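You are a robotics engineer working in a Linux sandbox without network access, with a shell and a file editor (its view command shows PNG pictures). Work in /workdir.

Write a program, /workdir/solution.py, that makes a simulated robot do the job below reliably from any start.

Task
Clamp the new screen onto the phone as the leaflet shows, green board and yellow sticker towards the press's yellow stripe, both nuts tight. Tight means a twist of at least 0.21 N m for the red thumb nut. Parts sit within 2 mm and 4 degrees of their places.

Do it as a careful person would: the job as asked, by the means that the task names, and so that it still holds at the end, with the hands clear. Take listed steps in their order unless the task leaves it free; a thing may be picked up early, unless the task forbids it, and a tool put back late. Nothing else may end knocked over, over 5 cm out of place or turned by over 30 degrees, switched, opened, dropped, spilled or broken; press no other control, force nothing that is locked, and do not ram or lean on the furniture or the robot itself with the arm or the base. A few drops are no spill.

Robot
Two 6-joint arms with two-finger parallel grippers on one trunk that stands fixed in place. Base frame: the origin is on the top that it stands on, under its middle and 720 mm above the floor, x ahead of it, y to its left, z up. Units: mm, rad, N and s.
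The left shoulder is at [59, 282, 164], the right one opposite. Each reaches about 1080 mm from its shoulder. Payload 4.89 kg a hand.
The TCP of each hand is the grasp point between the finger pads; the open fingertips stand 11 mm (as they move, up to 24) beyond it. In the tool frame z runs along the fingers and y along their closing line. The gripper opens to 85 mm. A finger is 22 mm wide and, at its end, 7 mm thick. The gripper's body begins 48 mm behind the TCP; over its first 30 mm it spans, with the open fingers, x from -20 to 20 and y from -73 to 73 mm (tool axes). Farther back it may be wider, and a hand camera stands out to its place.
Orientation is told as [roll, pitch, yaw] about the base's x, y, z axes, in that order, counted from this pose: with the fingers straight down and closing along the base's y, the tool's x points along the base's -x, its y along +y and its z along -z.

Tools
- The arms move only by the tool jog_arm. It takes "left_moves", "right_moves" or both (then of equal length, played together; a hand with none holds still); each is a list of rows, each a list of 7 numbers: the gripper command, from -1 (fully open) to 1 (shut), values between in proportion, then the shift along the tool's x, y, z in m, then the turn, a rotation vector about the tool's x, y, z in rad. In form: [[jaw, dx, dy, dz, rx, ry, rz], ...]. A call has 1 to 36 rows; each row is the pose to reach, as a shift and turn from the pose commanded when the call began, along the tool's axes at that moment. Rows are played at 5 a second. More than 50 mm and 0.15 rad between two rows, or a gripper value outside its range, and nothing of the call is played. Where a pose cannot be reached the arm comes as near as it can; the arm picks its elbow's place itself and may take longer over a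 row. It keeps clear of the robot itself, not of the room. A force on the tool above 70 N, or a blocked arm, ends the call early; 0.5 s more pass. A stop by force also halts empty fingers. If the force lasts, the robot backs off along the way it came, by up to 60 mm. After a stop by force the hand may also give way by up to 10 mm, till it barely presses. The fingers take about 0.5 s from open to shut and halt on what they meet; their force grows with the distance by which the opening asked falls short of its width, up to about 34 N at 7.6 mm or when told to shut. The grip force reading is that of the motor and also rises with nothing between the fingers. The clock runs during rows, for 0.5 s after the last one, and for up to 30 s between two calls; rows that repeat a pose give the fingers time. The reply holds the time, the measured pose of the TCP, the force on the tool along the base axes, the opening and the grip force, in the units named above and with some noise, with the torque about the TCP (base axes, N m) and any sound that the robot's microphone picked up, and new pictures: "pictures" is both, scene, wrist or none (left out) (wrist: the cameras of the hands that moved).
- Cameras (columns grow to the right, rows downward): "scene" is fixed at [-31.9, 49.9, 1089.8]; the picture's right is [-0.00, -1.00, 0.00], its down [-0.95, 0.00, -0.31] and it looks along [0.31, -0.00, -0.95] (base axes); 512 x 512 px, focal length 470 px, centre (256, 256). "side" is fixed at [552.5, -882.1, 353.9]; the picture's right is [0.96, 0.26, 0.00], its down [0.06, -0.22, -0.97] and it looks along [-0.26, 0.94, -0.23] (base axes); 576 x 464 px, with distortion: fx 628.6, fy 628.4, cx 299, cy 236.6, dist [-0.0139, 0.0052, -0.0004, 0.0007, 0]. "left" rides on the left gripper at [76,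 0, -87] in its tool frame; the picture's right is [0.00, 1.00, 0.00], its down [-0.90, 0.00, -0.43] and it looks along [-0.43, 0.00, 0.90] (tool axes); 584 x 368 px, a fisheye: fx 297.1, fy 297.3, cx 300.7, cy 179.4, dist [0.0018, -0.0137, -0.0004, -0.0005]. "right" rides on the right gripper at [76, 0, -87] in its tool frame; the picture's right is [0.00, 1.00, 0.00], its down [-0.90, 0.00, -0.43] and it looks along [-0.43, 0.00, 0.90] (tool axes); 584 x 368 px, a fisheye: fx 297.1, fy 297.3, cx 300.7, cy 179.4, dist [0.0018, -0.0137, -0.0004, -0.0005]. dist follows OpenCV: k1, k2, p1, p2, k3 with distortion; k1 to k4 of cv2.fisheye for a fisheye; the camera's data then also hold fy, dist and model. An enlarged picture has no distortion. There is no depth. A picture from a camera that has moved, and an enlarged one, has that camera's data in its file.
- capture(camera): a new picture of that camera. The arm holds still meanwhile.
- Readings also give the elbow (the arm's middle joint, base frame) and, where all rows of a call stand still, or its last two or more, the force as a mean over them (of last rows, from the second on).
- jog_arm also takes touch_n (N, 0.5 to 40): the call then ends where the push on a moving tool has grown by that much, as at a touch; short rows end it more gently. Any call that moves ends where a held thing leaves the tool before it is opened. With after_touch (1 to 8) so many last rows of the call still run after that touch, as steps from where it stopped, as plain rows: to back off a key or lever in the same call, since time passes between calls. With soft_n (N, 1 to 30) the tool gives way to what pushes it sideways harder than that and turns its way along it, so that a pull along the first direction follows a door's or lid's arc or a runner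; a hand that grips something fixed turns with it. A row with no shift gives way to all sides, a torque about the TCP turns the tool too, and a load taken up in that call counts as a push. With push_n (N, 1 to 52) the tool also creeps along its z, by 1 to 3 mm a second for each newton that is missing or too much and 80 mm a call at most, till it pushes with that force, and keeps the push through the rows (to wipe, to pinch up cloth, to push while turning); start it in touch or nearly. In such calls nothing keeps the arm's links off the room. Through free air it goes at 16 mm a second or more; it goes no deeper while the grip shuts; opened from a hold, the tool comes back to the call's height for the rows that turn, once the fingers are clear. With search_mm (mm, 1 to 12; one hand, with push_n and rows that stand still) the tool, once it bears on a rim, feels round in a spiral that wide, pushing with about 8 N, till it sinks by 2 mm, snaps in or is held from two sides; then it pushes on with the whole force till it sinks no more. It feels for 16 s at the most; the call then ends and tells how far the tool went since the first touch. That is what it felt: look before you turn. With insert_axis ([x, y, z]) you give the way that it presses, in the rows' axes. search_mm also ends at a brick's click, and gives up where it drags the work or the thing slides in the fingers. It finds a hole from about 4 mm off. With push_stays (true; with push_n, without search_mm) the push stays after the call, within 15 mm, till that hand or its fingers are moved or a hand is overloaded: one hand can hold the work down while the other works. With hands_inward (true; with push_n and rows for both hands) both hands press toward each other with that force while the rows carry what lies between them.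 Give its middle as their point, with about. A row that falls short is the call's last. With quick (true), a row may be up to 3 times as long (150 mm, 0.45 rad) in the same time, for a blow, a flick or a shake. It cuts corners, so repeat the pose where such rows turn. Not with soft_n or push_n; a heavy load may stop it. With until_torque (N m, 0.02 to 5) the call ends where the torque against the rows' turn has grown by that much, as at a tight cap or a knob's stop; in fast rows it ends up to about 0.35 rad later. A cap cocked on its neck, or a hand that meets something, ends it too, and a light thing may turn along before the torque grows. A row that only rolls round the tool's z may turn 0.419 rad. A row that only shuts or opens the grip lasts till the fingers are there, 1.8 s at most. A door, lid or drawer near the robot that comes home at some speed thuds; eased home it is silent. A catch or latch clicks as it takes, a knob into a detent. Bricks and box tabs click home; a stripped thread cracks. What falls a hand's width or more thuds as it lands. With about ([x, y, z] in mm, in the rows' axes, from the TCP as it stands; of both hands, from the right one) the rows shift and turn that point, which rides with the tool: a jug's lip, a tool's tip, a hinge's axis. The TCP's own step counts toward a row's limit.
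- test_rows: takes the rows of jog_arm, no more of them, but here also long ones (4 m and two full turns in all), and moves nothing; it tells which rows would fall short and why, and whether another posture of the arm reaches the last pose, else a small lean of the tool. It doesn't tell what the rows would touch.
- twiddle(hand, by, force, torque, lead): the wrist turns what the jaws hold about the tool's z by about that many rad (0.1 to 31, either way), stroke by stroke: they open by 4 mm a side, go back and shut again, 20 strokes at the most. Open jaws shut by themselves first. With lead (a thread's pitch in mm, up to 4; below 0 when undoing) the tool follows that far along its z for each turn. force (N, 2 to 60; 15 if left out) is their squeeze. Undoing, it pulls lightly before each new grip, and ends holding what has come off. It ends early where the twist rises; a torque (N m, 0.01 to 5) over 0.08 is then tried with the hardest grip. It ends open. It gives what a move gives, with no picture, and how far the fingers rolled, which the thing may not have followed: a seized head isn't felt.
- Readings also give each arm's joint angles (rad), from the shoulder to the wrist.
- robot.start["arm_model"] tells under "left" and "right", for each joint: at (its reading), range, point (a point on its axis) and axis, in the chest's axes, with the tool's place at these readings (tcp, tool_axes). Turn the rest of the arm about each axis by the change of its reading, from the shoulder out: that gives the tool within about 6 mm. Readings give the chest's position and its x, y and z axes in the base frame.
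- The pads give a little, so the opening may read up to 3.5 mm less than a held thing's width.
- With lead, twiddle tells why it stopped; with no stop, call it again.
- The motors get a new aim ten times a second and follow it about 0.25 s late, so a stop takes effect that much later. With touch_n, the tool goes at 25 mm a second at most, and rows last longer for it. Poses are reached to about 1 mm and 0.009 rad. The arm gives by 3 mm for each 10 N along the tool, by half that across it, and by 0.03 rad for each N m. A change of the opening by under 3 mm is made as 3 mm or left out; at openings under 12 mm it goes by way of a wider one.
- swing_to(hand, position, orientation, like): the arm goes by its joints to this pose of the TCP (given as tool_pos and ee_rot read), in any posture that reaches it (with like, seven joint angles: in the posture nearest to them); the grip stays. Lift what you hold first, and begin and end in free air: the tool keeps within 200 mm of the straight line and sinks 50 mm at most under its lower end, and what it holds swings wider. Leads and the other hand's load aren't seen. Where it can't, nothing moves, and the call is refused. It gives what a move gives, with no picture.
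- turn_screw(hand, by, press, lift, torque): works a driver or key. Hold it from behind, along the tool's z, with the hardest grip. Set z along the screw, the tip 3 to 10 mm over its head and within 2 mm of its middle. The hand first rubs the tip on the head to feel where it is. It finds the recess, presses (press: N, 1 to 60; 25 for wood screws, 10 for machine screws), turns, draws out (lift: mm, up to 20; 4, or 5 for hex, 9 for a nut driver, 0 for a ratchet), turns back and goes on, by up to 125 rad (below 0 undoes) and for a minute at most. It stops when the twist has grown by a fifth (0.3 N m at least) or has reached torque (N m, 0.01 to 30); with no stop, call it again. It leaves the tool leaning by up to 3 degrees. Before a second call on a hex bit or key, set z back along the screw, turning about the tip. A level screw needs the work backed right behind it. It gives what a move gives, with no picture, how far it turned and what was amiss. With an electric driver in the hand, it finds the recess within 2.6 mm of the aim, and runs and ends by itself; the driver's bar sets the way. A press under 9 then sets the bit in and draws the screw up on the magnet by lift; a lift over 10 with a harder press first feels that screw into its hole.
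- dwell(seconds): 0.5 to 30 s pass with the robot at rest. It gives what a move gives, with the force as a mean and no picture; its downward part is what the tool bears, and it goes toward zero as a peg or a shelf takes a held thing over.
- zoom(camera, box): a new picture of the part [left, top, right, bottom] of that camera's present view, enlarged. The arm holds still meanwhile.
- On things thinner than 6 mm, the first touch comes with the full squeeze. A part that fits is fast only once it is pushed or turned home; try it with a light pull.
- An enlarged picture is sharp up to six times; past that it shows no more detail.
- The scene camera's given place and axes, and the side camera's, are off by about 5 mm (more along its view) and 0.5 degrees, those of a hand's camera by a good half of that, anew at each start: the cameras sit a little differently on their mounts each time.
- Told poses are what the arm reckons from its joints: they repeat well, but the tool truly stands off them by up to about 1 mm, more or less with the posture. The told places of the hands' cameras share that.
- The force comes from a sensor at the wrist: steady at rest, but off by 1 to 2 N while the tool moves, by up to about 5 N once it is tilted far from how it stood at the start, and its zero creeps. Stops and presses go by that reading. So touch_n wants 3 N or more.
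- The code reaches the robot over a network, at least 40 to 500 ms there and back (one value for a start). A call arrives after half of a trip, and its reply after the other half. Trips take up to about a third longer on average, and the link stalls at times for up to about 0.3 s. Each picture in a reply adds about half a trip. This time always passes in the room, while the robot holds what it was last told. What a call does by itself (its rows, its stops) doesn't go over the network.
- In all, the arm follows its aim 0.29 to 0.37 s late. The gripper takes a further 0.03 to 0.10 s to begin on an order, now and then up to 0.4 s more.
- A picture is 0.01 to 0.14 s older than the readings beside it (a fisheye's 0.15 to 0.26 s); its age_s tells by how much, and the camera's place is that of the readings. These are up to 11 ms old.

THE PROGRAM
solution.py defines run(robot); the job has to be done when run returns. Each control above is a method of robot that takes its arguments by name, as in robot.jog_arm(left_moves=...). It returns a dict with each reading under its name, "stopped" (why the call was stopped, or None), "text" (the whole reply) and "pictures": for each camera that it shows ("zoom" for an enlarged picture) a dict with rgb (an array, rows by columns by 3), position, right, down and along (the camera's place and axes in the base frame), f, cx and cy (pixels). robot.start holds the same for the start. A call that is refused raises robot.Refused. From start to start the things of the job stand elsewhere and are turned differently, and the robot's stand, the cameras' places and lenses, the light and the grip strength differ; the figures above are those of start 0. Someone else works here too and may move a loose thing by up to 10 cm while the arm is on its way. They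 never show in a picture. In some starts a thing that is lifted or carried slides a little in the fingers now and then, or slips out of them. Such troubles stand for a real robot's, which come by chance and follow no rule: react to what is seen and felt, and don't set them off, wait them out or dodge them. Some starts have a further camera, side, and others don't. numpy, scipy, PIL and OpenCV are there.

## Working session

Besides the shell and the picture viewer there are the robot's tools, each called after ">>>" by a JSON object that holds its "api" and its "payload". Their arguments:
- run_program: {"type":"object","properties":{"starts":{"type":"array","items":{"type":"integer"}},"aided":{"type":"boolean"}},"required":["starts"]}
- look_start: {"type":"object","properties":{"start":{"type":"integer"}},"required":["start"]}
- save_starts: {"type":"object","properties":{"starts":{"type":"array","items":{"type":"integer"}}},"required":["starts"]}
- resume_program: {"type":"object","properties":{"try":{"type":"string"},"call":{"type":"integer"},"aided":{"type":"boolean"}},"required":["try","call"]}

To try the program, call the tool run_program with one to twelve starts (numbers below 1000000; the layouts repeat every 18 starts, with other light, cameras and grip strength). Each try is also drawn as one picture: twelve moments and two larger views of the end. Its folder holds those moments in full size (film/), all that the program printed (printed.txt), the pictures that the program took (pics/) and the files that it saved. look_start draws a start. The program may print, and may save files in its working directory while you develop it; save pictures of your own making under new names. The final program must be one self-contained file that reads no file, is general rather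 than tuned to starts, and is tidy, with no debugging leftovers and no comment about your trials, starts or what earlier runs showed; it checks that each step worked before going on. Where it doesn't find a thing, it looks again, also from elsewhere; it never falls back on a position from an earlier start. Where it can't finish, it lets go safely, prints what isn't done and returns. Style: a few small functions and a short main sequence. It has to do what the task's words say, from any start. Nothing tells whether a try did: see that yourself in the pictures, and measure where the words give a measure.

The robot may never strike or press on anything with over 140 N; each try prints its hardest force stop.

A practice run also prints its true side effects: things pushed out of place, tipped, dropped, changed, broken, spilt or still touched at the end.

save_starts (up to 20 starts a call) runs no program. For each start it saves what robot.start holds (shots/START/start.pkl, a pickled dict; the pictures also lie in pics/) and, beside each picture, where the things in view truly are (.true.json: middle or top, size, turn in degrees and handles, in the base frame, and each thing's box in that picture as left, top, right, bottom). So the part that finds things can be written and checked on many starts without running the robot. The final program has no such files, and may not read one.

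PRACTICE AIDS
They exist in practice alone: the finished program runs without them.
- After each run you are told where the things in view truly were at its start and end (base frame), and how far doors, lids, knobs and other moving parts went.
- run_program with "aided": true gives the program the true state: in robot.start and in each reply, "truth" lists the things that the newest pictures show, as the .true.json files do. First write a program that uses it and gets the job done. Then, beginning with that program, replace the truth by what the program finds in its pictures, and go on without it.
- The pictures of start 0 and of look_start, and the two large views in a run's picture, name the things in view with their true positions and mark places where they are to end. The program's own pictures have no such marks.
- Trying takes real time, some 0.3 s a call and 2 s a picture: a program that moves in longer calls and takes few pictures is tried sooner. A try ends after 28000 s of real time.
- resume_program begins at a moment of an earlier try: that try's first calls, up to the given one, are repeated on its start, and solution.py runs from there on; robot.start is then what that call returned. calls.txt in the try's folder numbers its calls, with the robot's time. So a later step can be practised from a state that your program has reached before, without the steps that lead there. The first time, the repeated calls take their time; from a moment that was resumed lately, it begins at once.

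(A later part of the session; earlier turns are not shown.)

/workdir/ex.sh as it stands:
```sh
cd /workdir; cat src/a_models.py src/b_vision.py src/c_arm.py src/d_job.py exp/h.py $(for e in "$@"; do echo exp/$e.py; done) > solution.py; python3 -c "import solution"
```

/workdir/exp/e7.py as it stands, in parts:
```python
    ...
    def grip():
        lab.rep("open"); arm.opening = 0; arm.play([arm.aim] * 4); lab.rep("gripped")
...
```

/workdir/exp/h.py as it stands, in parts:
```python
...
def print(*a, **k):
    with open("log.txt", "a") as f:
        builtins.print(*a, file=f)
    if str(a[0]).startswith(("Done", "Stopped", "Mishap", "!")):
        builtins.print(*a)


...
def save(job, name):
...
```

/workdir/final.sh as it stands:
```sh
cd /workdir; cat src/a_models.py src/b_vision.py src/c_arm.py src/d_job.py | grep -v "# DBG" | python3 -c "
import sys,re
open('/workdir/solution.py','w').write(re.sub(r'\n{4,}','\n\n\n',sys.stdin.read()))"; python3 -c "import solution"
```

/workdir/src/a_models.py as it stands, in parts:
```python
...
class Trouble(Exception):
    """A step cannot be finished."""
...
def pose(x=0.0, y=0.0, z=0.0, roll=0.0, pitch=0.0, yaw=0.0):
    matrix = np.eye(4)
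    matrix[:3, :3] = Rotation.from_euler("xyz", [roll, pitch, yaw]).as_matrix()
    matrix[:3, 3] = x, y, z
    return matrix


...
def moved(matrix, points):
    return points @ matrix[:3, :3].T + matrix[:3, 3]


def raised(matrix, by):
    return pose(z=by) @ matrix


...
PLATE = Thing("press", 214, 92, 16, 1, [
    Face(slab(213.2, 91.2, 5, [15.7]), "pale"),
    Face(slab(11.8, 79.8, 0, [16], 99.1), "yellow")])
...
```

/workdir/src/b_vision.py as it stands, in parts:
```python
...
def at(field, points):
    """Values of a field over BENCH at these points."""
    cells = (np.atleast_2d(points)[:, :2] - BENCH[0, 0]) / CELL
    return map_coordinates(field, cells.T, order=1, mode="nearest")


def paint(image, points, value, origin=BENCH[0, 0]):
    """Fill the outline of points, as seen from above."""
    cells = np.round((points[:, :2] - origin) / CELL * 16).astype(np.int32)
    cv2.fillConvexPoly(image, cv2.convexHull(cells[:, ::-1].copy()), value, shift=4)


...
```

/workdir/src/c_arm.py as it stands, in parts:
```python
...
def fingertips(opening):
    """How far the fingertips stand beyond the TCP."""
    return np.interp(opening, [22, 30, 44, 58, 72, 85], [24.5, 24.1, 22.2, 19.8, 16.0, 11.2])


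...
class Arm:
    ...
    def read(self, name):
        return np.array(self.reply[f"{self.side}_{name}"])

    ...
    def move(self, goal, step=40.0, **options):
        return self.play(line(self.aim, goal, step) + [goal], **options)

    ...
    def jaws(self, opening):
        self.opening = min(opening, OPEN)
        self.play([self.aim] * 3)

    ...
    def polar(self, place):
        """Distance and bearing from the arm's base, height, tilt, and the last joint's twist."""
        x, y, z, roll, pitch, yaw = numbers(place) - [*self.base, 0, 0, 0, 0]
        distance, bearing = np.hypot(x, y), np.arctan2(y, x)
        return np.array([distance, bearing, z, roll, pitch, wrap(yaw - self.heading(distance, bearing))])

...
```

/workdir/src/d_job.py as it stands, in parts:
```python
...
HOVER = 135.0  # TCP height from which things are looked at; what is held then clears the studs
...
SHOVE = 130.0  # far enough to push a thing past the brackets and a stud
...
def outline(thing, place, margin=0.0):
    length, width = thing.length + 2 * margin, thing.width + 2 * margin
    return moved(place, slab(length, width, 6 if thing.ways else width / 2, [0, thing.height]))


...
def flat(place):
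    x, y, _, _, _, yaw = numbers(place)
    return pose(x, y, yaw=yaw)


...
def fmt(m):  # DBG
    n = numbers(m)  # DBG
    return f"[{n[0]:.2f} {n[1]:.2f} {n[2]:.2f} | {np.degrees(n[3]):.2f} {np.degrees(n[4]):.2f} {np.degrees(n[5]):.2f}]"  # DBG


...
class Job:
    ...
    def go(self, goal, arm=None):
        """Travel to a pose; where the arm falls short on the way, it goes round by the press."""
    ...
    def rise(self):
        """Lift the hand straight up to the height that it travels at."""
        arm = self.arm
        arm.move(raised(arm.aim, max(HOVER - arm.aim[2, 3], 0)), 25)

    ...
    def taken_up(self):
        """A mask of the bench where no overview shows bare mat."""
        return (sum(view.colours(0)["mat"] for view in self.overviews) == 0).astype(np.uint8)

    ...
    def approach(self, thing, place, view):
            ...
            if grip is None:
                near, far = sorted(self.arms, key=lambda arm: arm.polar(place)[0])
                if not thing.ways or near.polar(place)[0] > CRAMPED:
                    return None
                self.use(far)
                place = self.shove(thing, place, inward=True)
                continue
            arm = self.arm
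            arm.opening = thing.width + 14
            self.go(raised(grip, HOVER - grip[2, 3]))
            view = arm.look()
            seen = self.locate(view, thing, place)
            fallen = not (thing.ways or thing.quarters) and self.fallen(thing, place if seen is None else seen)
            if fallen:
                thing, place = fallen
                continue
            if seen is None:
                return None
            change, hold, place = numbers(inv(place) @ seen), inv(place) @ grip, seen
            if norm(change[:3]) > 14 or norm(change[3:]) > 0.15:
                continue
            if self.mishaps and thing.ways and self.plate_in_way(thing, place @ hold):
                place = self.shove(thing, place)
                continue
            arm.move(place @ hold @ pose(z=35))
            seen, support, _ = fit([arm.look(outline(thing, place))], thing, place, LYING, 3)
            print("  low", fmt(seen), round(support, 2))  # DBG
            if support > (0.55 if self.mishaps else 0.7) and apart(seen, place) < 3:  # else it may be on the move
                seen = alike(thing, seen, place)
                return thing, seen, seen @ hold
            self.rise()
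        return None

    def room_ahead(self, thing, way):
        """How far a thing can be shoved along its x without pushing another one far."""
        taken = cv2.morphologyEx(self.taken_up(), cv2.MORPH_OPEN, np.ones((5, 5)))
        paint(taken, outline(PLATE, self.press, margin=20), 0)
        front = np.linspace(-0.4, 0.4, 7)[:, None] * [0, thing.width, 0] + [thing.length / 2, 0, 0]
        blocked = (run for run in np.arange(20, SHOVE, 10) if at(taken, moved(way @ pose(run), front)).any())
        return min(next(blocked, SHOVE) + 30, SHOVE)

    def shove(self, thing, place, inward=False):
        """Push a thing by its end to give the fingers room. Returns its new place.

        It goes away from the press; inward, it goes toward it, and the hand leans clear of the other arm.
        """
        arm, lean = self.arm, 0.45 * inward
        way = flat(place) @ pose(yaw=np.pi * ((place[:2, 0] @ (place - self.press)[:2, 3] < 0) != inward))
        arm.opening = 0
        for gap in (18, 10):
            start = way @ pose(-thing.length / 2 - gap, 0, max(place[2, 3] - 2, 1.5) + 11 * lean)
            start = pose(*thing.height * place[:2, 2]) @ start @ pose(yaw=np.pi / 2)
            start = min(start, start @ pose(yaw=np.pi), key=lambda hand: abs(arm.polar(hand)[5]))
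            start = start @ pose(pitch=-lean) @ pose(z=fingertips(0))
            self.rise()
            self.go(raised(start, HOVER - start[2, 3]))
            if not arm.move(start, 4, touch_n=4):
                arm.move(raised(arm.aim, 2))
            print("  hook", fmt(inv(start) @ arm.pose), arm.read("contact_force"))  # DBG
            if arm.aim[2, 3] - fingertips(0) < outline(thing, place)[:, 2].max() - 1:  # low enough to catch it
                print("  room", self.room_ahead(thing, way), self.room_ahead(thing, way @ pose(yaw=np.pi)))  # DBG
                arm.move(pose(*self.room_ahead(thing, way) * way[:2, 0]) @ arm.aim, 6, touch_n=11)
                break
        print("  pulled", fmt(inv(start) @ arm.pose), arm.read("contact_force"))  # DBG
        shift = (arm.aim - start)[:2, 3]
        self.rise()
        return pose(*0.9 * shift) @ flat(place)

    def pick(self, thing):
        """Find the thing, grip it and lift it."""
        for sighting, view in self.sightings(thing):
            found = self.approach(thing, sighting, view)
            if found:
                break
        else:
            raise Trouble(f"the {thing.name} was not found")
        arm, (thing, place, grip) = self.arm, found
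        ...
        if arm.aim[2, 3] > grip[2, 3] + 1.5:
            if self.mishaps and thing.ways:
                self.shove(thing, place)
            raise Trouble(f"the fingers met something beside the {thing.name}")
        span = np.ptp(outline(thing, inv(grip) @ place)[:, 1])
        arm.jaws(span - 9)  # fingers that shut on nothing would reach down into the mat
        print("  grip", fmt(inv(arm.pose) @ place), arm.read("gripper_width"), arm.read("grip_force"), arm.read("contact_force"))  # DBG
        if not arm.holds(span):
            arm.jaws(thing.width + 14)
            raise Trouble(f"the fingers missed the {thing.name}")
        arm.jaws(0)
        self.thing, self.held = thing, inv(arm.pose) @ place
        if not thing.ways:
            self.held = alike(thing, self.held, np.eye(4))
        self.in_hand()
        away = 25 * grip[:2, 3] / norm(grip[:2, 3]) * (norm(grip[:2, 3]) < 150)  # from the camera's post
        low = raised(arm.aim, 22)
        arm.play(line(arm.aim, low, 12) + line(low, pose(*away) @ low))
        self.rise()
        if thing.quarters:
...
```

```bash
cd /workdir && grep -n -E "TROUBLE|shove|hook|located|=====" runs/090_start123/log.txt | cut -c1-170 | head -80
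```

```text
11:===== red pad 158.2
28:===== phone body 210.8
50:===== screen 322.4
63:  TROUBLE the left arm stopped in row 4 (left hand): the held thing left the tool; the commanded pose is now the measured one stopped in row 4 (left hand): the held th
71:  hook [-0.04 0.04 -0.16 | -0.29 0.40 0.06] [0.1 0.1 0.4]
75:  TROUBLE the fingers met something beside the screen None
84:  hook [0.31 -0.54 4.78 | -0.23 -0.23 -0.08] [ 0.4  0.3 -0.4]
88:  TROUBLE the fingers met something beside the screen None
97:  TROUBLE the fingers missed the screen None
104:  TROUBLE the fingers missed the screen None
113:  TROUBLE the fingers missed the screen None
120:  hook [0.07 -0.29 6.20 | -0.29 0.23 0.13] [-0.1  0.4 -0.2]
124:  TROUBLE the fingers met something beside the screen None
131:  TROUBLE the fingers missed the screen None
138:  TROUBLE the fingers missed the screen None
150:  hook [0.74 0.34 4.74 | 0.11 -0.23 0.11] [-0.3 -0.1  0.2]
154:  TROUBLE the fingers met something beside the screen None
161:  hook [0.63 -0.51 4.58 | 0.00 0.11 0.01] [-0.2  0.2  0.4]
165:  TROUBLE the fingers met something beside the screen None
172:  hook [0.23 -0.36 5.01 | 0.00 0.11 -0.16] [ 0.1 -0.7 -0.3]
176:  TROUBLE the fingers met something beside the screen None
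183:  hook [-0.15 -0.25 7.50 | 0.11 -0.23 0.23] [-0.2  0.1 -0.3]
185:  hook [0.39 0.09 7.40 | 0.11 -0.06 -0.29] [-0.2 -0.2 -0.1]
188:  TROUBLE the fingers met something beside the screen None
195:  hook [0.69 0.29 7.70 | 0.11 -0.23 -0.04] [-0.2 -0.5 -0.1]
197:  hook [0.02 -0.13 7.40 | -0.11 0.23 -0.04] [-0.2 -0.4  0. ]
200:  TROUBLE the fingers met something beside the screen None
207:  hook [-0.20 -0.02 7.60 | 0.00 -0.17 -0.08] [-0.1  0.  -0.6]
209:  hook [0.56 0.05 7.40 | 0.17 0.29 -0.08] [ 0.4  0.1 -0.4]
212:  TROUBLE the fingers met something beside the screen None
```

```bash
cd /workdir && sed -n 60,215p runs/090_start123/log.txt | cut -c1-150; ls runs/090_start123/pics | tail -30; ls runs/090_start123/film
```

```text
  KEY 127 jog_arm heard thud
  KEY 127 jog_arm stopped in row 4 (left hand) the held thing left the tool; the commanded pose is now the measured one
Mishap: the left arm stopped in row 4 (left hand): the held thing left the tool; the commanded pose is now the measured one.
  TROUBLE the left arm stopped in row 4 (left hand): the held thing left the tool; the commanded pose is now the measured one stopped in row 4 (left h
  sighting [386.00 -12.00 0.00 | 0.00 0.00 80.00] 0.74
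  plan left 57 -30
  hover left [('[381.98 -11.71 3.16 | -8.74 0.02 81.70]', 0.69), ('[381.97 -11.71 3.14 | -8.76 0.04 81.71]', 0.69)]
  plan left 54 -30
  hover left [('[381.77 -11.54 3.55 | -8.57 -0.15 81.49]', 0.79), ('[381.77 -11.54 3.53 | -8.50 -0.15 81.49]', 0.78), ('[381.75 -11.54 3.77 | -9.23 -0
  low [382.20 -11.50 4.56 | -9.15 -0.17 81.63] 0.85
  KEY 152 jog_arm stopped in row 7 (left hand) the force on the tool changed by as much as was asked; the commanded pose now lies on the row's line, a
  hook [-0.04 0.04 -0.16 | -0.29 0.40 0.06] [0.1 0.1 0.4]
  room 70.0 80.0
  pulled [-0.43 69.32 -0.26 | -0.29 0.40 0.06] [-0.1 -0.2 -0.2]
Mishap: the fingers met something beside the screen.
  TROUBLE the fingers met something beside the screen None
  sighting [406.00 44.00 0.00 | 0.00 0.00 85.00] 0.79
  plan left 41 30
  hover left [('[401.46 44.48 5.72 | -14.48 0.48 84.67]', 0.77), ('[401.43 44.35 5.34 | -14.27 0.59 84.67]', 0.77), ('[401.43 44.35 5.35 | -14.26 0.58
  plan left 53 30
  hover left [('[401.92 44.62 5.48 | -14.32 0.29 84.72]', 0.78), ('[401.91 44.62 5.50 | -14.35 0.28 84.72]', 0.78), ('[401.89 44.89 6.20 | -14.85 0.05
  low [402.09 44.40 6.12 | -14.13 0.37 84.70] 0.94
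  KEY 181 jog_arm stopped in row 6 (left hand) the force on the tool changed by as much as was asked; the commanded pose now lies on the row's line, a
  KEY 186 jog_arm stopped in row 4 (left hand) the force on the tool changed by as much as was asked; the commanded pose now lies on the row's line, a
  hook [0.31 -0.54 4.78 | -0.23 -0.23 -0.08] [ 0.4  0.3 -0.4]
  room 50.0 50.0
  pulled [0.26 49.77 4.88 | -0.23 -0.23 -0.08] [ 0.4  0.  -0.2]
Mishap: the fingers met something beside the screen.
  TROUBLE the fingers met something beside the screen None
  sighting [404.00 80.00 0.00 | 0.00 0.00 90.00] 0.81
  plan left 50 0
  hover left [('[400.17 82.08 4.28 | -0.03 4.49 86.70]', 0.79), ('[400.17 82.08 4.29 | -0.04 4.48 86.70]', 0.79), ('[400.15 82.01 3.85 | 0.09 4.74 86.
  low [400.32 82.15 4.63 | 0.19 4.69 86.74] 0.75
  STOP 209 jog_arm stopped in row 3 (left hand): the held thing left the tool; the commanded pose is now the measured one
  KEY 209 jog_arm stopped in row 3 (left hand) the held thing left the tool; the commanded pose is now the measured one
  grip [-1.24 -1.10 -25.66 | -0.09 -0.12 179.84] 48.5 0.4 [1.  0.8 1.6]
Mishap: the fingers missed the screen.
  TROUBLE the fingers missed the screen None
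  sighting [402.00 80.00 0.00 | 0.00 0.00 90.00] 0.67
  plan left 56 15
  hover left [('[399.53 83.27 13.22 | -0.02 -1.08 91.53]', 0.6), ('[399.52 83.25 13.09 | 0.23 -1.09 91.53]', 0.59), ('[399.53 83.27 13.38 | -1.47 -0.9
  low [399.30 83.25 11.14 | -0.35 0.35 91.70] 0.56
  grip [15.13 0.21 -19.80 | -0.07 0.23 179.82] 49.2 0.5 [-0.4  0.2  3.3]
Mishap: the fingers missed the screen.
  TROUBLE the fingers missed the screen None
  sighting [402.00 80.00 0.00 | 0.00 0.00 90.00] 0.64
  plan left 61 -15
  hover left [('[399.91 81.32 6.76 | 1.76 1.72 91.13]', 0.74), ('[399.90 81.33 6.75 | 3.24 1.13 91.11]', 0.74), ('[399.91 81.33 6.75 | 2.30 1.34 91.13
  low [400.66 81.66 6.21 | 1.75 2.69 91.26] 0.68
  STOP 249 jog_arm stopped in row 3 (left hand): the held thing left the tool; the commanded pose is now the measured one
  KEY 249 jog_arm stopped in row 3 (left hand) the held thing left the tool; the commanded pose is now the measured one
  grip [-16.11 -1.01 -24.08 | 0.36 -0.40 -179.70] 49.2 0.1 [-1.   0.2  2.4]
Mishap: the fingers missed the screen.
  TROUBLE the fingers missed the screen None
  sighting [412.00 78.00 0.00 | 0.00 0.00 90.00] 0.78
  plan left 58 15
  hover left [('[409.79 80.52 4.29 | -0.36 5.10 89.74]', 0.81), ('[409.78 80.49 4.42 | -0.01 4.58 89.74]', 0.81), ('[409.79 80.52 4.30 | -0.36 5.09 89
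  low [409.87 80.37 4.80 | 0.16 4.69 89.75] 0.79
  KEY 268 jog_arm stopped in row 7 (left hand) the force on the tool changed by as much as was asked; the commanded pose now lies on the row's line, a
  KEY 273 jog_arm stopped in row 4 (left hand) the force on the tool changed by as much as was asked; the commanded pose now lies on the row's line, a
  hook [0.07 -0.29 6.20 | -0.29 0.23 0.13] [-0.1  0.4 -0.2]
  room 50.0 50.0
  pulled [0.16 49.41 6.20 | -0.29 0.23 0.13] [-0.1 -0.3 -0.3]
Mishap: the fingers met something beside the screen.
  TROUBLE the fingers met something beside the screen None
  sighting [412.00 104.00 0.00 | 0.00 0.00 90.00] 0.66
  plan left 73 0
  hover left [('[411.08 103.36 10.06 | -1.87 6.50 87.58]', 0.65), ('[411.09 103.40 10.16 | -0.45 6.48 87.57]', 0.65), ('[411.09 103.40 10.16 | -0.46 6
  low [410.30 104.45 7.78 | -1.64 5.90 87.07] 0.58
  grip [1.09 -0.40 -22.24 | -0.46 -0.01 0.27] 51.4 3.9 [-3.4 -0.4 11. ]
Mishap: the fingers missed the screen.
  TROUBLE the fingers missed the screen None
  sighting [426.00 102.00 0.00 | 0.00 0.00 85.00] 0.62
  plan left 61 -15
  hover left [('[424.78 104.87 4.50 | 1.42 0.69 82.28]', 0.69), ('[424.78 104.89 5.06 | 4.80 0.37 82.28]', 0.69), ('[424.76 104.86 3.91 | 0.11 0.72 82
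  low [424.97 104.88 4.25 | 1.48 0.78 82.24] 0.61
  grip [-15.89 -0.47 -23.86 | -0.47 -0.02 -179.84] 51.4 4.3 [-3.1 -0.1 13.1]
Mishap: the fingers missed the screen.
  TROUBLE the fingers missed the screen None
  sighting [440.00 100.00 0.00 | 0.00 0.00 80.00] 0.58
  plan left 81 -30
  hover left [('[440.14 102.82 7.88 | -0.21 6.22 78.60]', 0.62), ('[440.15 102.83 7.91 | -0.19 6.37 78.61]', 0.61), ('[440.07 102.64 7.82 | 1.36 4.34 
  low [440.49 102.69 7.49 | -0.00 5.99 78.81] 0.51
  plan left 83 -30
  hover left [('[439.62 103.01 5.94 | 6.32 -0.03 78.17]', 0.58), ('[439.76 102.89 6.27 | 1.36 1.09 78.28]', 0.57), ('[439.77 102.90 6.50 | 0.07 0.30 7
  plan left 105 0
  hover left [('[440.75 103.36 9.33 | 0.14 2.15 78.64]', 0.63), ('[440.66 103.06 9.18 | 1.70 5.45 78.90]', 0.62), ('[440.76 103.29 9.74 | -1.53 3.12 7
  low [440.29 103.07 6.46 | 0.49 2.90 78.49] 0.56
  KEY 344 jog_arm stopped in row 6 (left hand) the force on the tool changed by as much as was asked; the commanded pose now lies on the row's line, a
  KEY 349 jog_arm stopped in row 4 (left hand) the force on the tool changed by as much as was asked; the commanded pose now lies on the row's line, a
  hook [0.74 0.34 4.74 | 0.11 -0.23 0.11] [-0.3 -0.1  0.2]
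  room 50.0 50.0
  pulled [0.51 50.10 3.74 | 0.00 -0.23 0.11] [-0.2 -1.1 -0.1]
Mishap: the fingers met something beside the screen.
  TROUBLE the fingers met something beside the screen None
  sighting [440.00 100.00 0.00 | 0.00 0.00 80.00] 0.59
  plan left 84 -15
  hover left [('[440.02 102.62 7.62 | 1.42 3.64 78.54]', 0.6), ('[440.04 102.62 7.89 | 1.53 4.77 78.59]', 0.59), ('[440.02 102.62 7.90 | 1.51 5.08 78.
  low [440.48 102.92 6.52 | 1.70 3.47 78.70] 0.57
  KEY 371 jog_arm stopped in row 6 (left hand) the force on the tool changed by as much as was asked; the commanded pose now lies on the row's line, a
  KEY 376 jog_arm stopped in row 4 (left hand) the force on the tool changed by as much as was asked; the commanded pose now lies on the row's line, a
  hook [0.63 -0.51 4.58 | 0.00 0.11 0.01] [-0.2  0.2  0.4]
  room 50.0 50.0
  pulled [0.62 49.56 4.28 | -0.11 0.11 0.01] [-0.4 -0.3 -0.1]
Mishap: the fingers met something beside the screen.
  TROUBLE the fingers met something beside the screen None
  sighting [438.00 100.00 0.00 | 0.00 0.00 80.00] 0.59
  plan left 89 0
  hover left [('[440.29 100.95 7.66 | -1.83 5.14 78.42]', 0.6), ('[440.29 100.96 7.59 | -2.27 5.04 78.41]', 0.6), ('[440.30 100.95 7.65 | -2.31 5.10 7
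  low [439.67 101.26 6.09 | -1.23 4.64 77.96] 0.67
  KEY 399 jog_arm stopped in row 7 (left hand) the force on the tool changed by as much as was asked; the commanded pose now lies on the row's line, a
  KEY 403 jog_arm stopped in row 4 (left hand) the force on the tool changed by as much as was asked; the commanded pose now lies on the row's line, a
  hook [0.23 -0.36 5.01 | 0.00 0.11 -0.16] [ 0.1 -0.7 -0.3]
  room 50.0 50.0
  pulled [-0.23 49.75 4.61 | 0.00 0.11 -0.16] [-0.4 -0.5 -0.5]
Mishap: the fingers met something beside the screen.
  TROUBLE the fingers met something beside the screen None
  sighting [452.00 100.00 0.00 | 0.00 0.00 80.00] 0.61
  plan left 93 0
  hover left [('[454.49 99.94 -0.86 | -0.11 -0.61 82.70]', 0.75), ('[454.49 99.94 -0.87 | -0.11 -0.62 82.70]', 0.75), ('[454.49 99.94 -0.86 | -0.10 -0
  low [454.26 100.29 -0.65 | 0.05 -0.44 82.66] 0.77
  KEY 426 jog_arm stopped in row 3 (left hand) the force on the tool changed by as much as was asked; the commanded pose now lies on the row's line, a
  KEY 431 jog_arm stopped in row 5 (left hand) the force on the tool changed by as much as was asked; the commanded pose now lies on the row's line, a
  hook [-0.15 -0.25 7.50 | 0.11 -0.23 0.23] [-0.2  0.1 -0.3]
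  KEY 436 jog_arm stopped in row 5 (left hand) the force on the tool changed by as much as was asked; the commanded pose now lies on the row's line, a
  hook [0.39 0.09 7.40 | 0.11 -0.06 -0.29] [-0.2 -0.2 -0.1]
  pulled [0.39 0.09 7.40 | 0.11 -0.06 -0.29] [-0.2 -0.2 -0.1]
Mishap: the fingers met something beside the screen.
  TROUBLE the fingers met something beside the screen None
  sighting [452.00 98.00 0.00 | 0.00 0.00 85.00] 0.65
  plan left 104 0
  hover left [('[454.50 100.24 -0.84 | -0.38 -0.63 82.63]', 0.79), ('[454.50 100.24 -1.11 | -0.11 -1.01 82.65]', 0.78), ('[454.49 100.22 -0.76 | -0.05
  low [454.27 100.06 -0.52 | 0.01 -0.53 82.65] 0.81
  KEY 458 jog_arm stopped in row 3 (left hand) the force on the tool changed by as much as was asked; the commanded pose now lies on the row's line, a
  KEY 463 jog_arm stopped in row 5 (left hand) the force on the tool changed by as much as was asked; the commanded pose now lies on the row's line, a
  hook [0.69 0.29 7.70 | 0.11 -0.23 -0.04] [-0.2 -0.5 -0.1]
  KEY 468 jog_arm stopped in row 5 (left hand) the force on the tool changed by as much as was asked; the commanded pose now lies on the row's line, a
  hook [0.02 -0.13 7.40 | -0.11 0.23 -0.04] [-0.2 -0.4  0. ]
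  pulled [0.02 -0.13 7.40 | -0.11 0.23 -0.04] [-0.2 -0.4  0. ]
Mishap: the fingers met something beside the screen.
  TROUBLE the fingers met something beside the screen None
  sighting [452.00 98.00 0.00 | 0.00 0.00 85.00] 0.67
  plan left 119 -30
  hover left [('[453.70 100.25 -0.57 | -0.05 0.38 82.72]', 0.75), ('[453.70 100.25 -0.57 | -0.05 0.38 82.72]', 0.75), ('[453.70 100.25 -0.57 | -0.05 0
  low [454.43 100.38 -0.23 | -0.47 0.27 82.57] 0.69
  KEY 489 jog_arm stopped in row 4 (left hand) the force on the tool changed by as much as was asked; the commanded pose now lies on the row's line, a
  KEY 494 jog_arm stopped in row 5 (left hand) the force on the tool changed by as much as was asked; the commanded pose now lies on the row's line, a
  hook [-0.20 -0.02 7.60 | 0.00 -0.17 -0.08] [-0.1  0.  -0.6]
  KEY 499 jog_arm stopped in row 5 (left hand) the force on the tool changed by as much as was asked; the commanded pose now lies on the row's line, a
  hook [0.56 0.05 7.40 | 0.17 0.29 -0.08] [ 0.4  0.1 -0.4]
  pulled [0.56 0.05 7.40 | 0.17 0.29 -0.08] [ 0.4  0.1 -0.4]
Mishap: the fingers met something beside the screen.
  TROUBLE the fingers met something beside the screen None
Stopped: the screen could not be fitted. Not done: fit the screen, fit the blue pad, fit the pressure bar, fit the collar, fit the collar, fit the thu
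470_left.json
470_left.png
473_left.json
473_left.png
478_left.json
478_left.png
481_zoom.json
481_zoom.png
500_left.json
500_left.png
503_left.json
503_left.png
506_left.json
506_left.png
512_left.json
512_left.png
514_zoom.json
514_zoom.png
533_left.json
533_left.png
536_left.json
536_left.png
540_left.json
540_left.png
544_left.json
544_left.png
546_zoom.json
546_zoom.png
566_left.json
566_left.png
00_0s.png
01_57s.png
02_94s.png
03_158s.png
04_247s.png
05_408s.png
06_614s.png
07_903s.png
08_1091s.png
09_1403s.png
10_1657s.png
11_1965s.png
```

```bash
cd /workdir && python3 -c "
from PIL import Image
import glob,os
fs=sorted(glob.glob('runs/090_start123/pics/*_left.png'))
print([os.path.basename(f) for f in fs])
"; sed -n 1,118p src/a_models.py | cut -c1-140 | head -120
```

```text
['000_left.png', '009_left.png', '013_left.png', '110_left.png', '147_left.png', '168_left.png', '171_left.png', '174_left.png', '179_left.png', '183_left.png', '201_left.png', '204_left.png', '208_left.png', '212_left.png', '216_left.png', '235_left.png', '238_left.png', '241_left.png', '246_left.png', '257_left.png', '260_left.png', '263_left.png', '268_left.png', '279_left.png', '282_left.png', '285_left.png', '290_left.png', '301_left.png', '304_left.png', '307_left.png', '311_left.png', '329_left.png', '332_left.png', '336_left.png', '341_left.png', '351_left.png', '354_left.png', '357_left.png', '361_left.png', '372_left.png', '375_left.png', '378_left.png', '382_left.png', '389_left.png', '392_left.png', '410_left.png', '413_left.png', '416_left.png', '421_left.png', '438_left.png', '442_left.png', '445_left.png', '450_left.png', '467_left.png', '470_left.png', '473_left.png', '478_left.png', '500_left.png', '503_left.png', '506_left.png', '512_left.png', '533_left.png', '536_left.png',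 '540_left.png', '544_left.png', '566_left.png']
"""Clamp a new screen onto a phone in the screen press, in the leaflet's order.

Poses are 4x4 matrices in mm. A hand's frame sits at its TCP, with z up, y along the
closing line and x pointing away from its camera. A thing's frame sits in the middle of
its underside, with x toward the end that belongs at the press's yellow stripe.
"""
from collections import namedtuple
from contextlib import suppress
from copy import copy
from itertools import product

import cv2
import numpy as np
from numpy.linalg import inv, norm
from scipy.ndimage import gaussian_filter, map_coordinates
from scipy.optimize import least_squares
from scipy.spatial.transform import Rotation


class Trouble(Exception):
    """A step cannot be finished."""


# ---------------------------------------------------------------- poses

def pose(x=0.0, y=0.0, z=0.0, roll=0.0, pitch=0.0, yaw=0.0):
    matrix = np.eye(4)
    matrix[:3, :3] = Rotation.from_euler("xyz", [roll, pitch, yaw]).as_matrix()
    matrix[:3, 3] = x, y, z
    return matrix


def numbers(matrix):
    """The arguments of pose() that give this matrix."""
    return np.r_[matrix[:3, 3], Rotation.from_matrix(matrix[:3, :3]).as_euler("xyz")]


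def moved(matrix, points):
    return points @ matrix[:3, :3].T + matrix[:3, 3]


def raised(matrix, by):
    return pose(z=by) @ matrix


def tilt(matrix):
    return np.arccos(min(matrix[2, 2], 1.0))


def wrap(angle):
    return (angle + np.pi) % (2 * np.pi) - np.pi


# ---------------------------------------------------------------- the things of the job

Face = namedtuple("Face", "points colour sign", defaults=[1])  # convex; sign -1 is a hole
Thing = namedtuple("Thing", "name length width height ways faces quarters", defaults=[0])  # ways 0 is round


def slab(length, width, radius, levels, x=0.0, y=0.0):
    """Corner points of a rounded rectangle, or a disc, at each of the given heights."""
    angles = (np.arange(32) + 0.5) * np.pi / 16
    rim = np.c_[np.cos(angles), np.sin(angles)]
    rim = np.unique(radius * rim + np.sign(rim) * (np.array([length, width]) / 2 - radius), axis=0)
    return np.array([[x + u, y + v, z] for z in levels for u, v in rim])


def disc(diameter, levels, x=0.0):
    return slab(diameter, diameter, diameter / 2, levels, x)


def on_edge(thing):
    """A round part as it stands on its rim."""
    rim = disc(thing.width, [-4.2, 4.2])[:, ::-1] + [0, 0, thing.width / 2]
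    return Thing(thing.name, 9, thing.width, thing.width, 2, [Face(rim, thing.faces[0].colour)], quarters=1)


def brackets():
    """The eight chamfered walls that hold the stack at its corners."""
    end = np.r_[slab(4, 21, 0, [16, 34.4], 66.6, 23.1), slab(2.4, 21, 0, [36], 67.4, 23.1)]
    side = np.r_[slab(21, 4, 0, [16, 34.4], 58.1, 31.6), slab(21, 2.4, 0, [36], 58.1, 32.4)]
    return [Face(wall * [u, v, 1], "dark") for wall in (end, side) for u in (1, -1) for v in (1, -1)]


STUDS = (86.0, -86.0)
STUD_TOP = 75.0
THREAD = 7.5  # how far above its seat a nut meets the thread
PITCH = 1.25
BRACKET_TOP = 36.0
PLATE = Thing("press", 214, 92, 16, 1, [
    Face(slab(213.2, 91.2, 5, [15.7]), "pale"),
    Face(slab(11.8, 79.8, 0, [16], 99.1), "yellow")])
EMPTY_PRESS = PLATE._replace(faces=PLATE.faces + brackets())
RED_PAD = Thing("red pad", 128, 58, 6, 2, [Face(slab(128, 58, 6, [0.5, 5.7]), "red")])
BLUE_PAD = Thing("blue pad", 128, 58, 6, 2, [Face(slab(128, 58, 6, [0.5, 5.7]), "blue")])
PHONE = Thing("phone body", 128, 58, 8, 1, [
    Face(slab(128, 58, 6, [7.9]), "pale"),
    Face(slab(66, 46, 2, [6.1], -8), "dark"),
    Face(slab(12, 8, 0, [6.1], -51), "orange"),
    Face(slab(30, 50, 2, [6.1], 45), "green")])
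SCREEN = Thing("screen", 128, 58, 4, 1, [
    Face(slab(127.9, 57.9, 6, [3.8]), "dark"),
    Face(slab(14.2, 30.2, 2, [4], 54.1), "yellow")])
BAR = Thing("pressure bar", 202, 50, 10, 2, [Face(slab(202, 50, 0, [9.8]), "yellow")] + [
    Face(disc(9.6, [9.8], x), "yellow", -1) for x in STUDS])
COLLAR = Thing("collar", 22, 22, 9, 0, [
    Face(disc(22.1, [0.5, 8.5]), "white"), Face(disc(9, [8.5]), "white", -1)])
NUT = Thing("thumb nut", 30, 30, 15, 0, [
    Face(disc(30.2, [5.6, 14.5]), "red"), Face(disc(8.7, [14.6]), "red", -1)])

# How a round part may lie after a fall, so many quarter turns from upright.
FALLEN = [NUT._replace(faces=[Face(disc(30.2, [0.5, 9.4]), "red"), NUT.faces[1]], quarters=2),
          on_edge(NUT), on_edge(COLLAR)]

# The leaflet's steps: each part, and its seat along the press and above the bench.
STEPS = [(RED_PAD, 0, 16), (PHONE, 0, 22), (SCREEN, 0, 28), (BLUE_PAD, 0, 32), (BAR, 0, 38),
         *[(COLLAR, x, 48) for x in STUDS], *[(NUT, x, 57) for x in STUDS]]
```

```bash
cd /workdir && python3 -c "
from PIL import Image
ims=[Image.open('runs/090_start123/pics/%s_left.png'%n) for n in ('168','179','201','212','235','246')]
W,H=ims[0].size
o=Image.new('RGB',(2*W,3*H))
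for i,m in enumerate(ims): o.paste(m,((i%2)*W,(i//2)*H))
o.save('/tmp/m123.png')
"
```

```text
(no output)
```

View /tmp/m123.png

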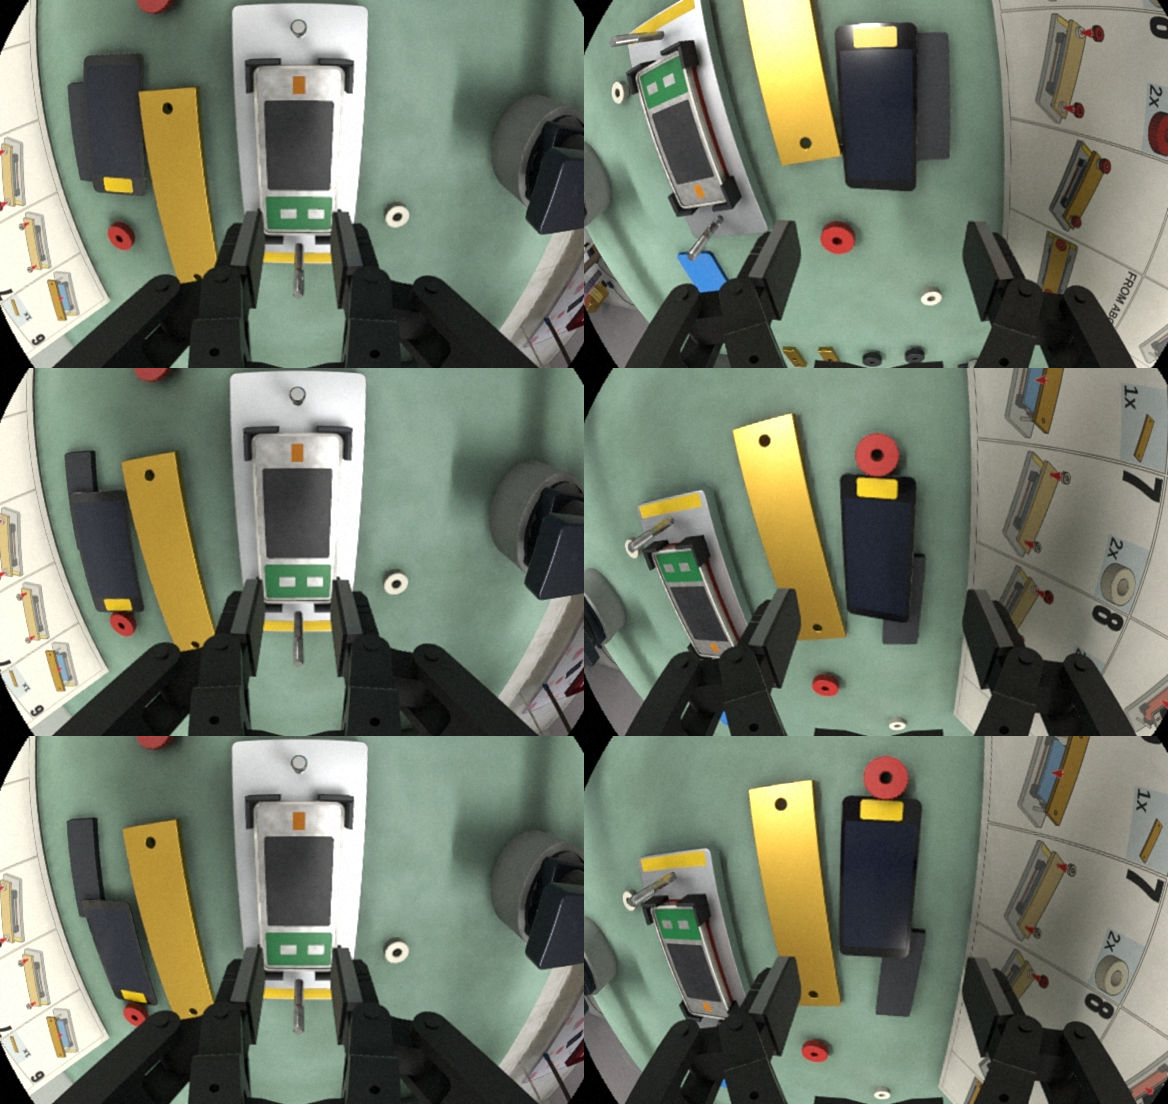

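```bash
cd /workdir && python3 - <<'EOF'
import re
p='src/d_job.py'
s=open(p).read()
old=s[s.index('    def room_ahead('):s.index('    def pick(self')]
new='''    def room_ahead(self, thing, way):
        """How far to shove a thing along its x: not far into another one, unless that keeps falling short."""
        taken = cv2.morphologyEx(self.taken_up(), cv2.MORPH_OPEN, np.ones((5, 5)))
        paint(taken, outline(PLATE, self.press, margin=20), 0)
        front = np.linspace(-0.4, 0.4, 7)[:, None] * [0, thing.width, 0] + [thing.length / 2, 0, 0]
        blocked = (run for run in np.arange(20, SHOVE, 10) if at(taken, moved(way @ pose(run), front)).any())
        return min(next(blocked, SHOVE) + 30 * max(self.mishaps, 1), SHOVE)

    def hook(self, thing, place, way, gap, lean):
        """Lower the shut fingers so far behind a thing's end. False if they stay too high to catch it."""
        arm = self.arm
        start = way @ pose(-thing.length / 2 - gap, 0, max(place[2, 3] - 2, 1.5) + 11 * lean)
        start = pose(*thing.height * place[:2, 2]) @ start @ pose(yaw=np.pi / 2)
        start = min(start, start @ pose(yaw=np.pi), key=lambda hand: abs(arm.polar(hand)[5]))
        start = start @ pose(pitch=-lean) @ pose(z=fingertips(0))
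        arm.opening = 0
        self.rise()
        self.go(raised(start, HOVER - start[2, 3]))
        if not arm.move(start, 4, touch_n=4):
            arm.move(raised(arm.aim, 2))
        print("  hook", fmt(inv(start) @ arm.pose), arm.read("contact_force"))  # DBG
        return arm.aim[2, 3] - fingertips(0) < outline(thing, place)[:, 2].max() - 1

    def shove(self, thing, place, inward=False):
        """Push a thing by its end to give the fingers room. Returns its new place.

        It goes away from the press if it can; inward, it goes toward it, and the hand leans clear of the other arm.
        """
        arm, run = self.arm, np.zeros(2)
        best = flat(place) @ pose(yaw=np.pi * ((place[:2, 0] @ (place - self.press)[:2, 3] < 0) != inward))
        for way, gap in product([best] if inward else [best, best @ pose(yaw=np.pi)], (18, 10)):
            if self.hook(thing, place, way, gap, 0.45 * inward):
                start = arm.aim
                print("  room", self.room_ahead(thing, way), self.room_ahead(thing, way @ pose(yaw=np.pi)))  # DBG
                arm.move(pose(*self.room_ahead(thing, way) * way[:2, 0]) @ start, 6, touch_n=11)
                run = (arm.aim - start)[:2, 3]
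                break
        print("  pulled", run, arm.read("contact_force"))  # DBG
        self.rise()
        return pose(*0.9 * run) @ flat(place)

'''
s=s.replace(old,new)
s=s.replace('''            arm.opening = thing.width + 14
            self.go(raised(grip, HOVER - grip[2, 3]))''','''            arm.opening = thing.width + (8 if self.mishaps % 3 == 2 else 14)  # narrow fingers fit a tighter gap
            self.go(raised(grip, HOVER - grip[2, 3]))''')
s=s.replace('''            arm.move(place @ hold @ pose(z=35))
''','''            if not arm.move(place @ hold @ pose(z=35), touch_n=15) and arm.reply["stopped"]:
                raise Trouble(f"the hand met something above the {thing.name}")
''')
s=s.replace('''            arm.jaws(thing.width + 14)
            raise Trouble(f"the fingers missed the {thing.name}")''','''            arm.jaws(thing.width + 14)
            if self.mishaps > 2 and thing.ways:
                self.shove(thing, place)
            raise Trouble(f"the fingers missed the {thing.name}")''')
open(p,'w').write(s)
EOF
diff src_old90/d_job.py src/d_job.py | head -120; grep -n -B8 -A25 "STOP 439" runs/090_start121/log.txt | cut -c1-190
echo 'STATE, SIDE, UPTO = "/workdir/runs/090_start123/state_2.pkl", "left", 3' > exp/r123.py; bash ex.sh r r123
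```

```text
382c382
<             arm.opening = thing.width + 14
---
>             arm.opening = thing.width + (8 if self.mishaps % 3 == 2 else 14)  # narrow fingers fit a tighter gap
398c398,399
<             arm.move(place @ hold @ pose(z=35))
---
>             if not arm.move(place @ hold @ pose(z=35), touch_n=15) and arm.reply["stopped"]:
>                 raise Trouble(f"the hand met something above the {thing.name}")
408c409
<         """How far a thing can be shoved along its x without pushing another one far."""
---
>         """How far to shove a thing along its x: not far into another one, unless that keeps falling short."""
413c414,429
<         return min(next(blocked, SHOVE) + 30, SHOVE)
---
>         return min(next(blocked, SHOVE) + 30 * max(self.mishaps, 1), SHOVE)
> 
>     def hook(self, thing, place, way, gap, lean):
>         """Lower the shut fingers so far behind a thing's end. False if they stay too high to catch it."""
>         arm = self.arm
>         start = way @ pose(-thing.length / 2 - gap, 0, max(place[2, 3] - 2, 1.5) + 11 * lean)
>         start = pose(*thing.height * place[:2, 2]) @ start @ pose(yaw=np.pi / 2)
>         start = min(start, start @ pose(yaw=np.pi), key=lambda hand: abs(arm.polar(hand)[5]))
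>         start = start @ pose(pitch=-lean) @ pose(z=fingertips(0))
>         arm.opening = 0
>         self.rise()
>         self.go(raised(start, HOVER - start[2, 3]))
>         if not arm.move(start, 4, touch_n=4):
>             arm.move(raised(arm.aim, 2))
>         print("  hook", fmt(inv(start) @ arm.pose), arm.read("contact_force"))  # DBG
>         return arm.aim[2, 3] - fingertips(0) < outline(thing, place)[:, 2].max() - 1
418c434
<         It goes away from the press; inward, it goes toward it, and the hand leans clear of the other arm.
---
>         It goes away from the press if it can; inward, it goes toward it, and the hand leans clear of the other arm.
420,433c436,440
<         arm, lean = self.arm, 0.45 * inward
<         way = flat(place) @ pose(yaw=np.pi * ((place[:2, 0] @ (place - self.press)[:2, 3] < 0) != inward))
<         arm.opening = 0
<         for gap in (18, 10):
<             start = way @ pose(-thing.length / 2 - gap, 0, max(place[2, 3] - 2, 1.5) + 11 * lean)
<             start = pose(*thing.height * place[:2, 2]) @ start @ pose(yaw=np.pi / 2)
<             start = min(start, start @ pose(yaw=np.pi), key=lambda hand: abs(arm.polar(hand)[5]))
<             start = start @ pose(pitch=-lean) @ pose(z=fingertips(0))
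<             self.rise()
<             self.go(raised(start, HOVER - start[2, 3]))
<             if not arm.move(start, 4, touch_n=4):
<                 arm.move(raised(arm.aim, 2))
<             print("  hook", fmt(inv(start) @ arm.pose), arm.read("contact_force"))  # DBG
<             if arm.aim[2, 3] - fingertips(0) < outline(thing, place)[:, 2].max() - 1:  # low enough to catch it
---
>         arm, run = self.arm, np.zeros(2)
>         best = flat(place) @ pose(yaw=np.pi * ((place[:2, 0] @ (place - self.press)[:2, 3] < 0) != inward))
>         for way, gap in product([best] if inward else [best, best @ pose(yaw=np.pi)], (18, 10)):
>             if self.hook(thing, place, way, gap, 0.45 * inward):
>                 start = arm.aim
435c442,443
<                 arm.move(pose(*self.room_ahead(thing, way) * way[:2, 0]) @ arm.aim, 6, touch_n=11)
---
>                 arm.move(pose(*self.room_ahead(thing, way) * way[:2, 0]) @ start, 6, touch_n=11)
>                 run = (arm.aim - start)[:2, 3]
437,438c445
<         print("  pulled", fmt(inv(start) @ arm.pose), arm.read("contact_force"))  # DBG
<         shift = (arm.aim - start)[:2, 3]
---
>         print("  pulled", run, arm.read("contact_force"))  # DBG
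440c447
<         return pose(*0.9 * shift) @ flat(place)
---
>         return pose(*0.9 * run) @ flat(place)
462a470,471
>             if self.mishaps > 2 and thing.ways:
>                 self.shove(thing, place)
174-  hover left []
175-  sighting [548.00 -392.00 0.00 | 0.00 0.00 0.00] 0.51
176-  plan right 2 0
177-  hover right []
178-  sighting [542.00 -182.00 0.00 | 0.00 0.00 0.00] 0.48
179-  plan right 18 0
180-  hover right [('[544.27 -181.31 -2.21 | 0.09 0.25 0.58]', 0.64), ('[543.38 -181.09 0.03 | -0.01 0.33 -5.98]', 0.63), ('[543.38 -181.09 0.03 | -0.01 0.33 -5.98]', 0.63)]
181-  posture 0 0.9 [543.26 -180.92 -0.20 | 0.05 0.16 -1.64]
182:  STOP 439 jog_arm stopped in row 3 (right hand): the force on the tool passed its limit at 70 N (the readings are from after the stop); the commanded pose is now the measured one
183-  KEY 439 jog_arm stopped in row 3 (right hand) the force on the tool passed its limit at 70 N (the readings are from after the stop); the commanded pose is now the measured one
184-  low [543.72 -181.01 -1.00 | 0.25 0.27 -1.55] 0.95
185-  KEY 442 jog_arm stopped in row 6 (right hand) the force on the tool changed by as much as was asked; the commanded pose now lies on the row's line, as far along as the tool got
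186-Mishap: the fingers met something beside the collar.
187-  TROUBLE the fingers met something beside the collar stopped in row 6 (right hand): the force on the tool changed by as much as was asked; the commanded pose now lies on the row's line,
188-  press [-0.26 -0.09 -0.30 | -0.02 -0.04 -0.07] 0.93
189-  seated [0.30 -0.12 4.38 | 0.32 0.16 0.00] 0.3
190-  press [0.24 0.08 -0.17 | -0.03 -0.00 0.11] 0.92
191-  seated [-0.55 0.01 4.22 | -0.45 -0.11 0.00] 0.28
192-  press [-0.01 0.01 -0.41 | 0.01 -0.02 -0.03] 0.91
193-  seated [0.29 -0.08 3.12 | -0.14 0.29 -0.00] 0.24
194-  sighting [542.00 -182.00 0.00 | 0.00 0.00 0.00] 0.82
195-  plan right 10 0
196-  hover right [('[543.35 -181.01 -0.00 | -0.18 0.14 0.02]', 0.57), ('[543.35 -181.01 -0.00 | -0.18 0.14 0.02]', 0.57), ('[540.65 -185.45 13.77 | -0.08 0.06 17.40]', 0.48)]
197-  posture 0 0.94 [543.21 -181.10 -0.06 | -0.19 0.08 -0.03]
198-  low [543.37 -180.95 0.03 | -0.27 0.16 -1.80] 1.0
199-  grip [0.01 0.13 -25.77 | 0.23 -0.12 -60.10] 21.6 26.3 [-0.2  0.7  0.8]
200-  in hand [-0.30 0.17 -25.58 | -0.01 0.14 -0.00] 0.87 21.6 
201-  in hand [-0.11 0.12 -25.85 | -0.03 -0.62 0.00] 0.74 21.6 
202-  press [0.02 0.29 0.09 | -0.01 0.02 0.17] 0.89
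203-  in hand [0.06 0.17 -26.04 | -0.05 -1.08 0.00] 0.84 21.6 
204-  in hand [0.04 0.15 -25.99 | -0.07 -1.09 0.00] 0.92 21.6 
205-  press [-0.12 -0.41 -0.13 | -0.01 -0.04 -0.21] 0.92
206-  in hand [-0.11 0.17 -25.89 | -0.10 -0.39 -0.00] 0.68 21.6 
207-  down True [0.14 0.02 0.10 | -0.00 0.37 0.04] [-0.4  0.1  2.3] [-0.1  -0.05  0.  ]
```

>>> {"api": "resume_program", "payload": {"try": "090_start123", "call": 127}}

```text
start 123: the program ran to its end; ended at 783 s after 104 calls; force stops 0; side effects: none; picture: runs/091_start123/film.png
truly, at the start (base frame, mm): red press pad middle [210.0, 303.0, 3.0], turned -73.0 degrees; white phone body middle [381.0, 252.0, 4.0], turned -22.0 degrees; new phone screen middle [419.0, -8.0, 10.0], turned -96.0 degrees; blue press pad middle [147.0, -187.0, 3.0], turned 90.0 degrees; gold pressure bar middle [325.0, 61.0, 5.0], turned -91.0 degrees; white collar middle [136.0, 71.0, 5.0], turned -17.0 degrees; white collar middle [403.0, -213.0, 5.0], turned 106.0 degrees; red thumb nut middle [405.0, 100.0, 8.0], turned 127.0 degrees; red thumb nut middle [327.0, -115.0, 8.0], turned 65.0 degrees; screen press leaflet middle [574.0, 10.0, 133.0], turned -90.0 degrees; black thumb nut middle [373.0, -330.0, 8.0], turned -90.0 degrees; small white monitor middle [455.0, -435.0, 43.0], turned -90.0 degrees; black thumb nut middle [315.0, -330.0, 8.0], turned -90.0 degrees; monitor rest middle [455.0, -435.0, 9.0], turned -90.0 degrees; short orange spacer middle [380.0, -407.0, 10.0], turned -90.0 degrees; gold board clamp middle [255.0, -330.0, 4.0], turned -90.0 degrees
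truly, at the end (base frame, mm): red press pad middle [222.0, 10.0, 19.0], turned -90.0 degrees; white phone body middle [222.0, 10.0, 26.0], turned -90.0 degrees; new phone screen middle [222.0, 9.0, 30.0], turned -90.0 degrees; blue press pad middle [147.0, -187.0, 3.0], turned 90.0 degrees; gold pressure bar middle [330.0, 60.0, 5.0], turned -89.0 degrees; white collar middle [136.0, 71.0, 5.0], turned -17.0 degrees; white collar middle [403.0, -213.0, 5.0], turned 106.0 degrees; red thumb nut middle [411.0, 181.0, 8.0], turned 153.0 degrees; red thumb nut middle [327.0, -115.0, 8.0], turned 65.0 degrees
Mishap: slipped.
Mishap: the fingers met something beside the screen.
Mishap: the fingers met something beside the screen.
Done
```

```bash
cd /workdir && cp -r src src_old92 && bash final.sh && awk 'length>120' solution.py | wc -l && grep -c -E "DBG|fmt\(|TRUTH|truth|open\(" solution.py; wc -l solution.py; cp solution.py clean_92.py; md5sum solution.py
```

```text
0
0
1218 solution.py
873e8b412ef0758900c93058d44b8b73  solution.py
```

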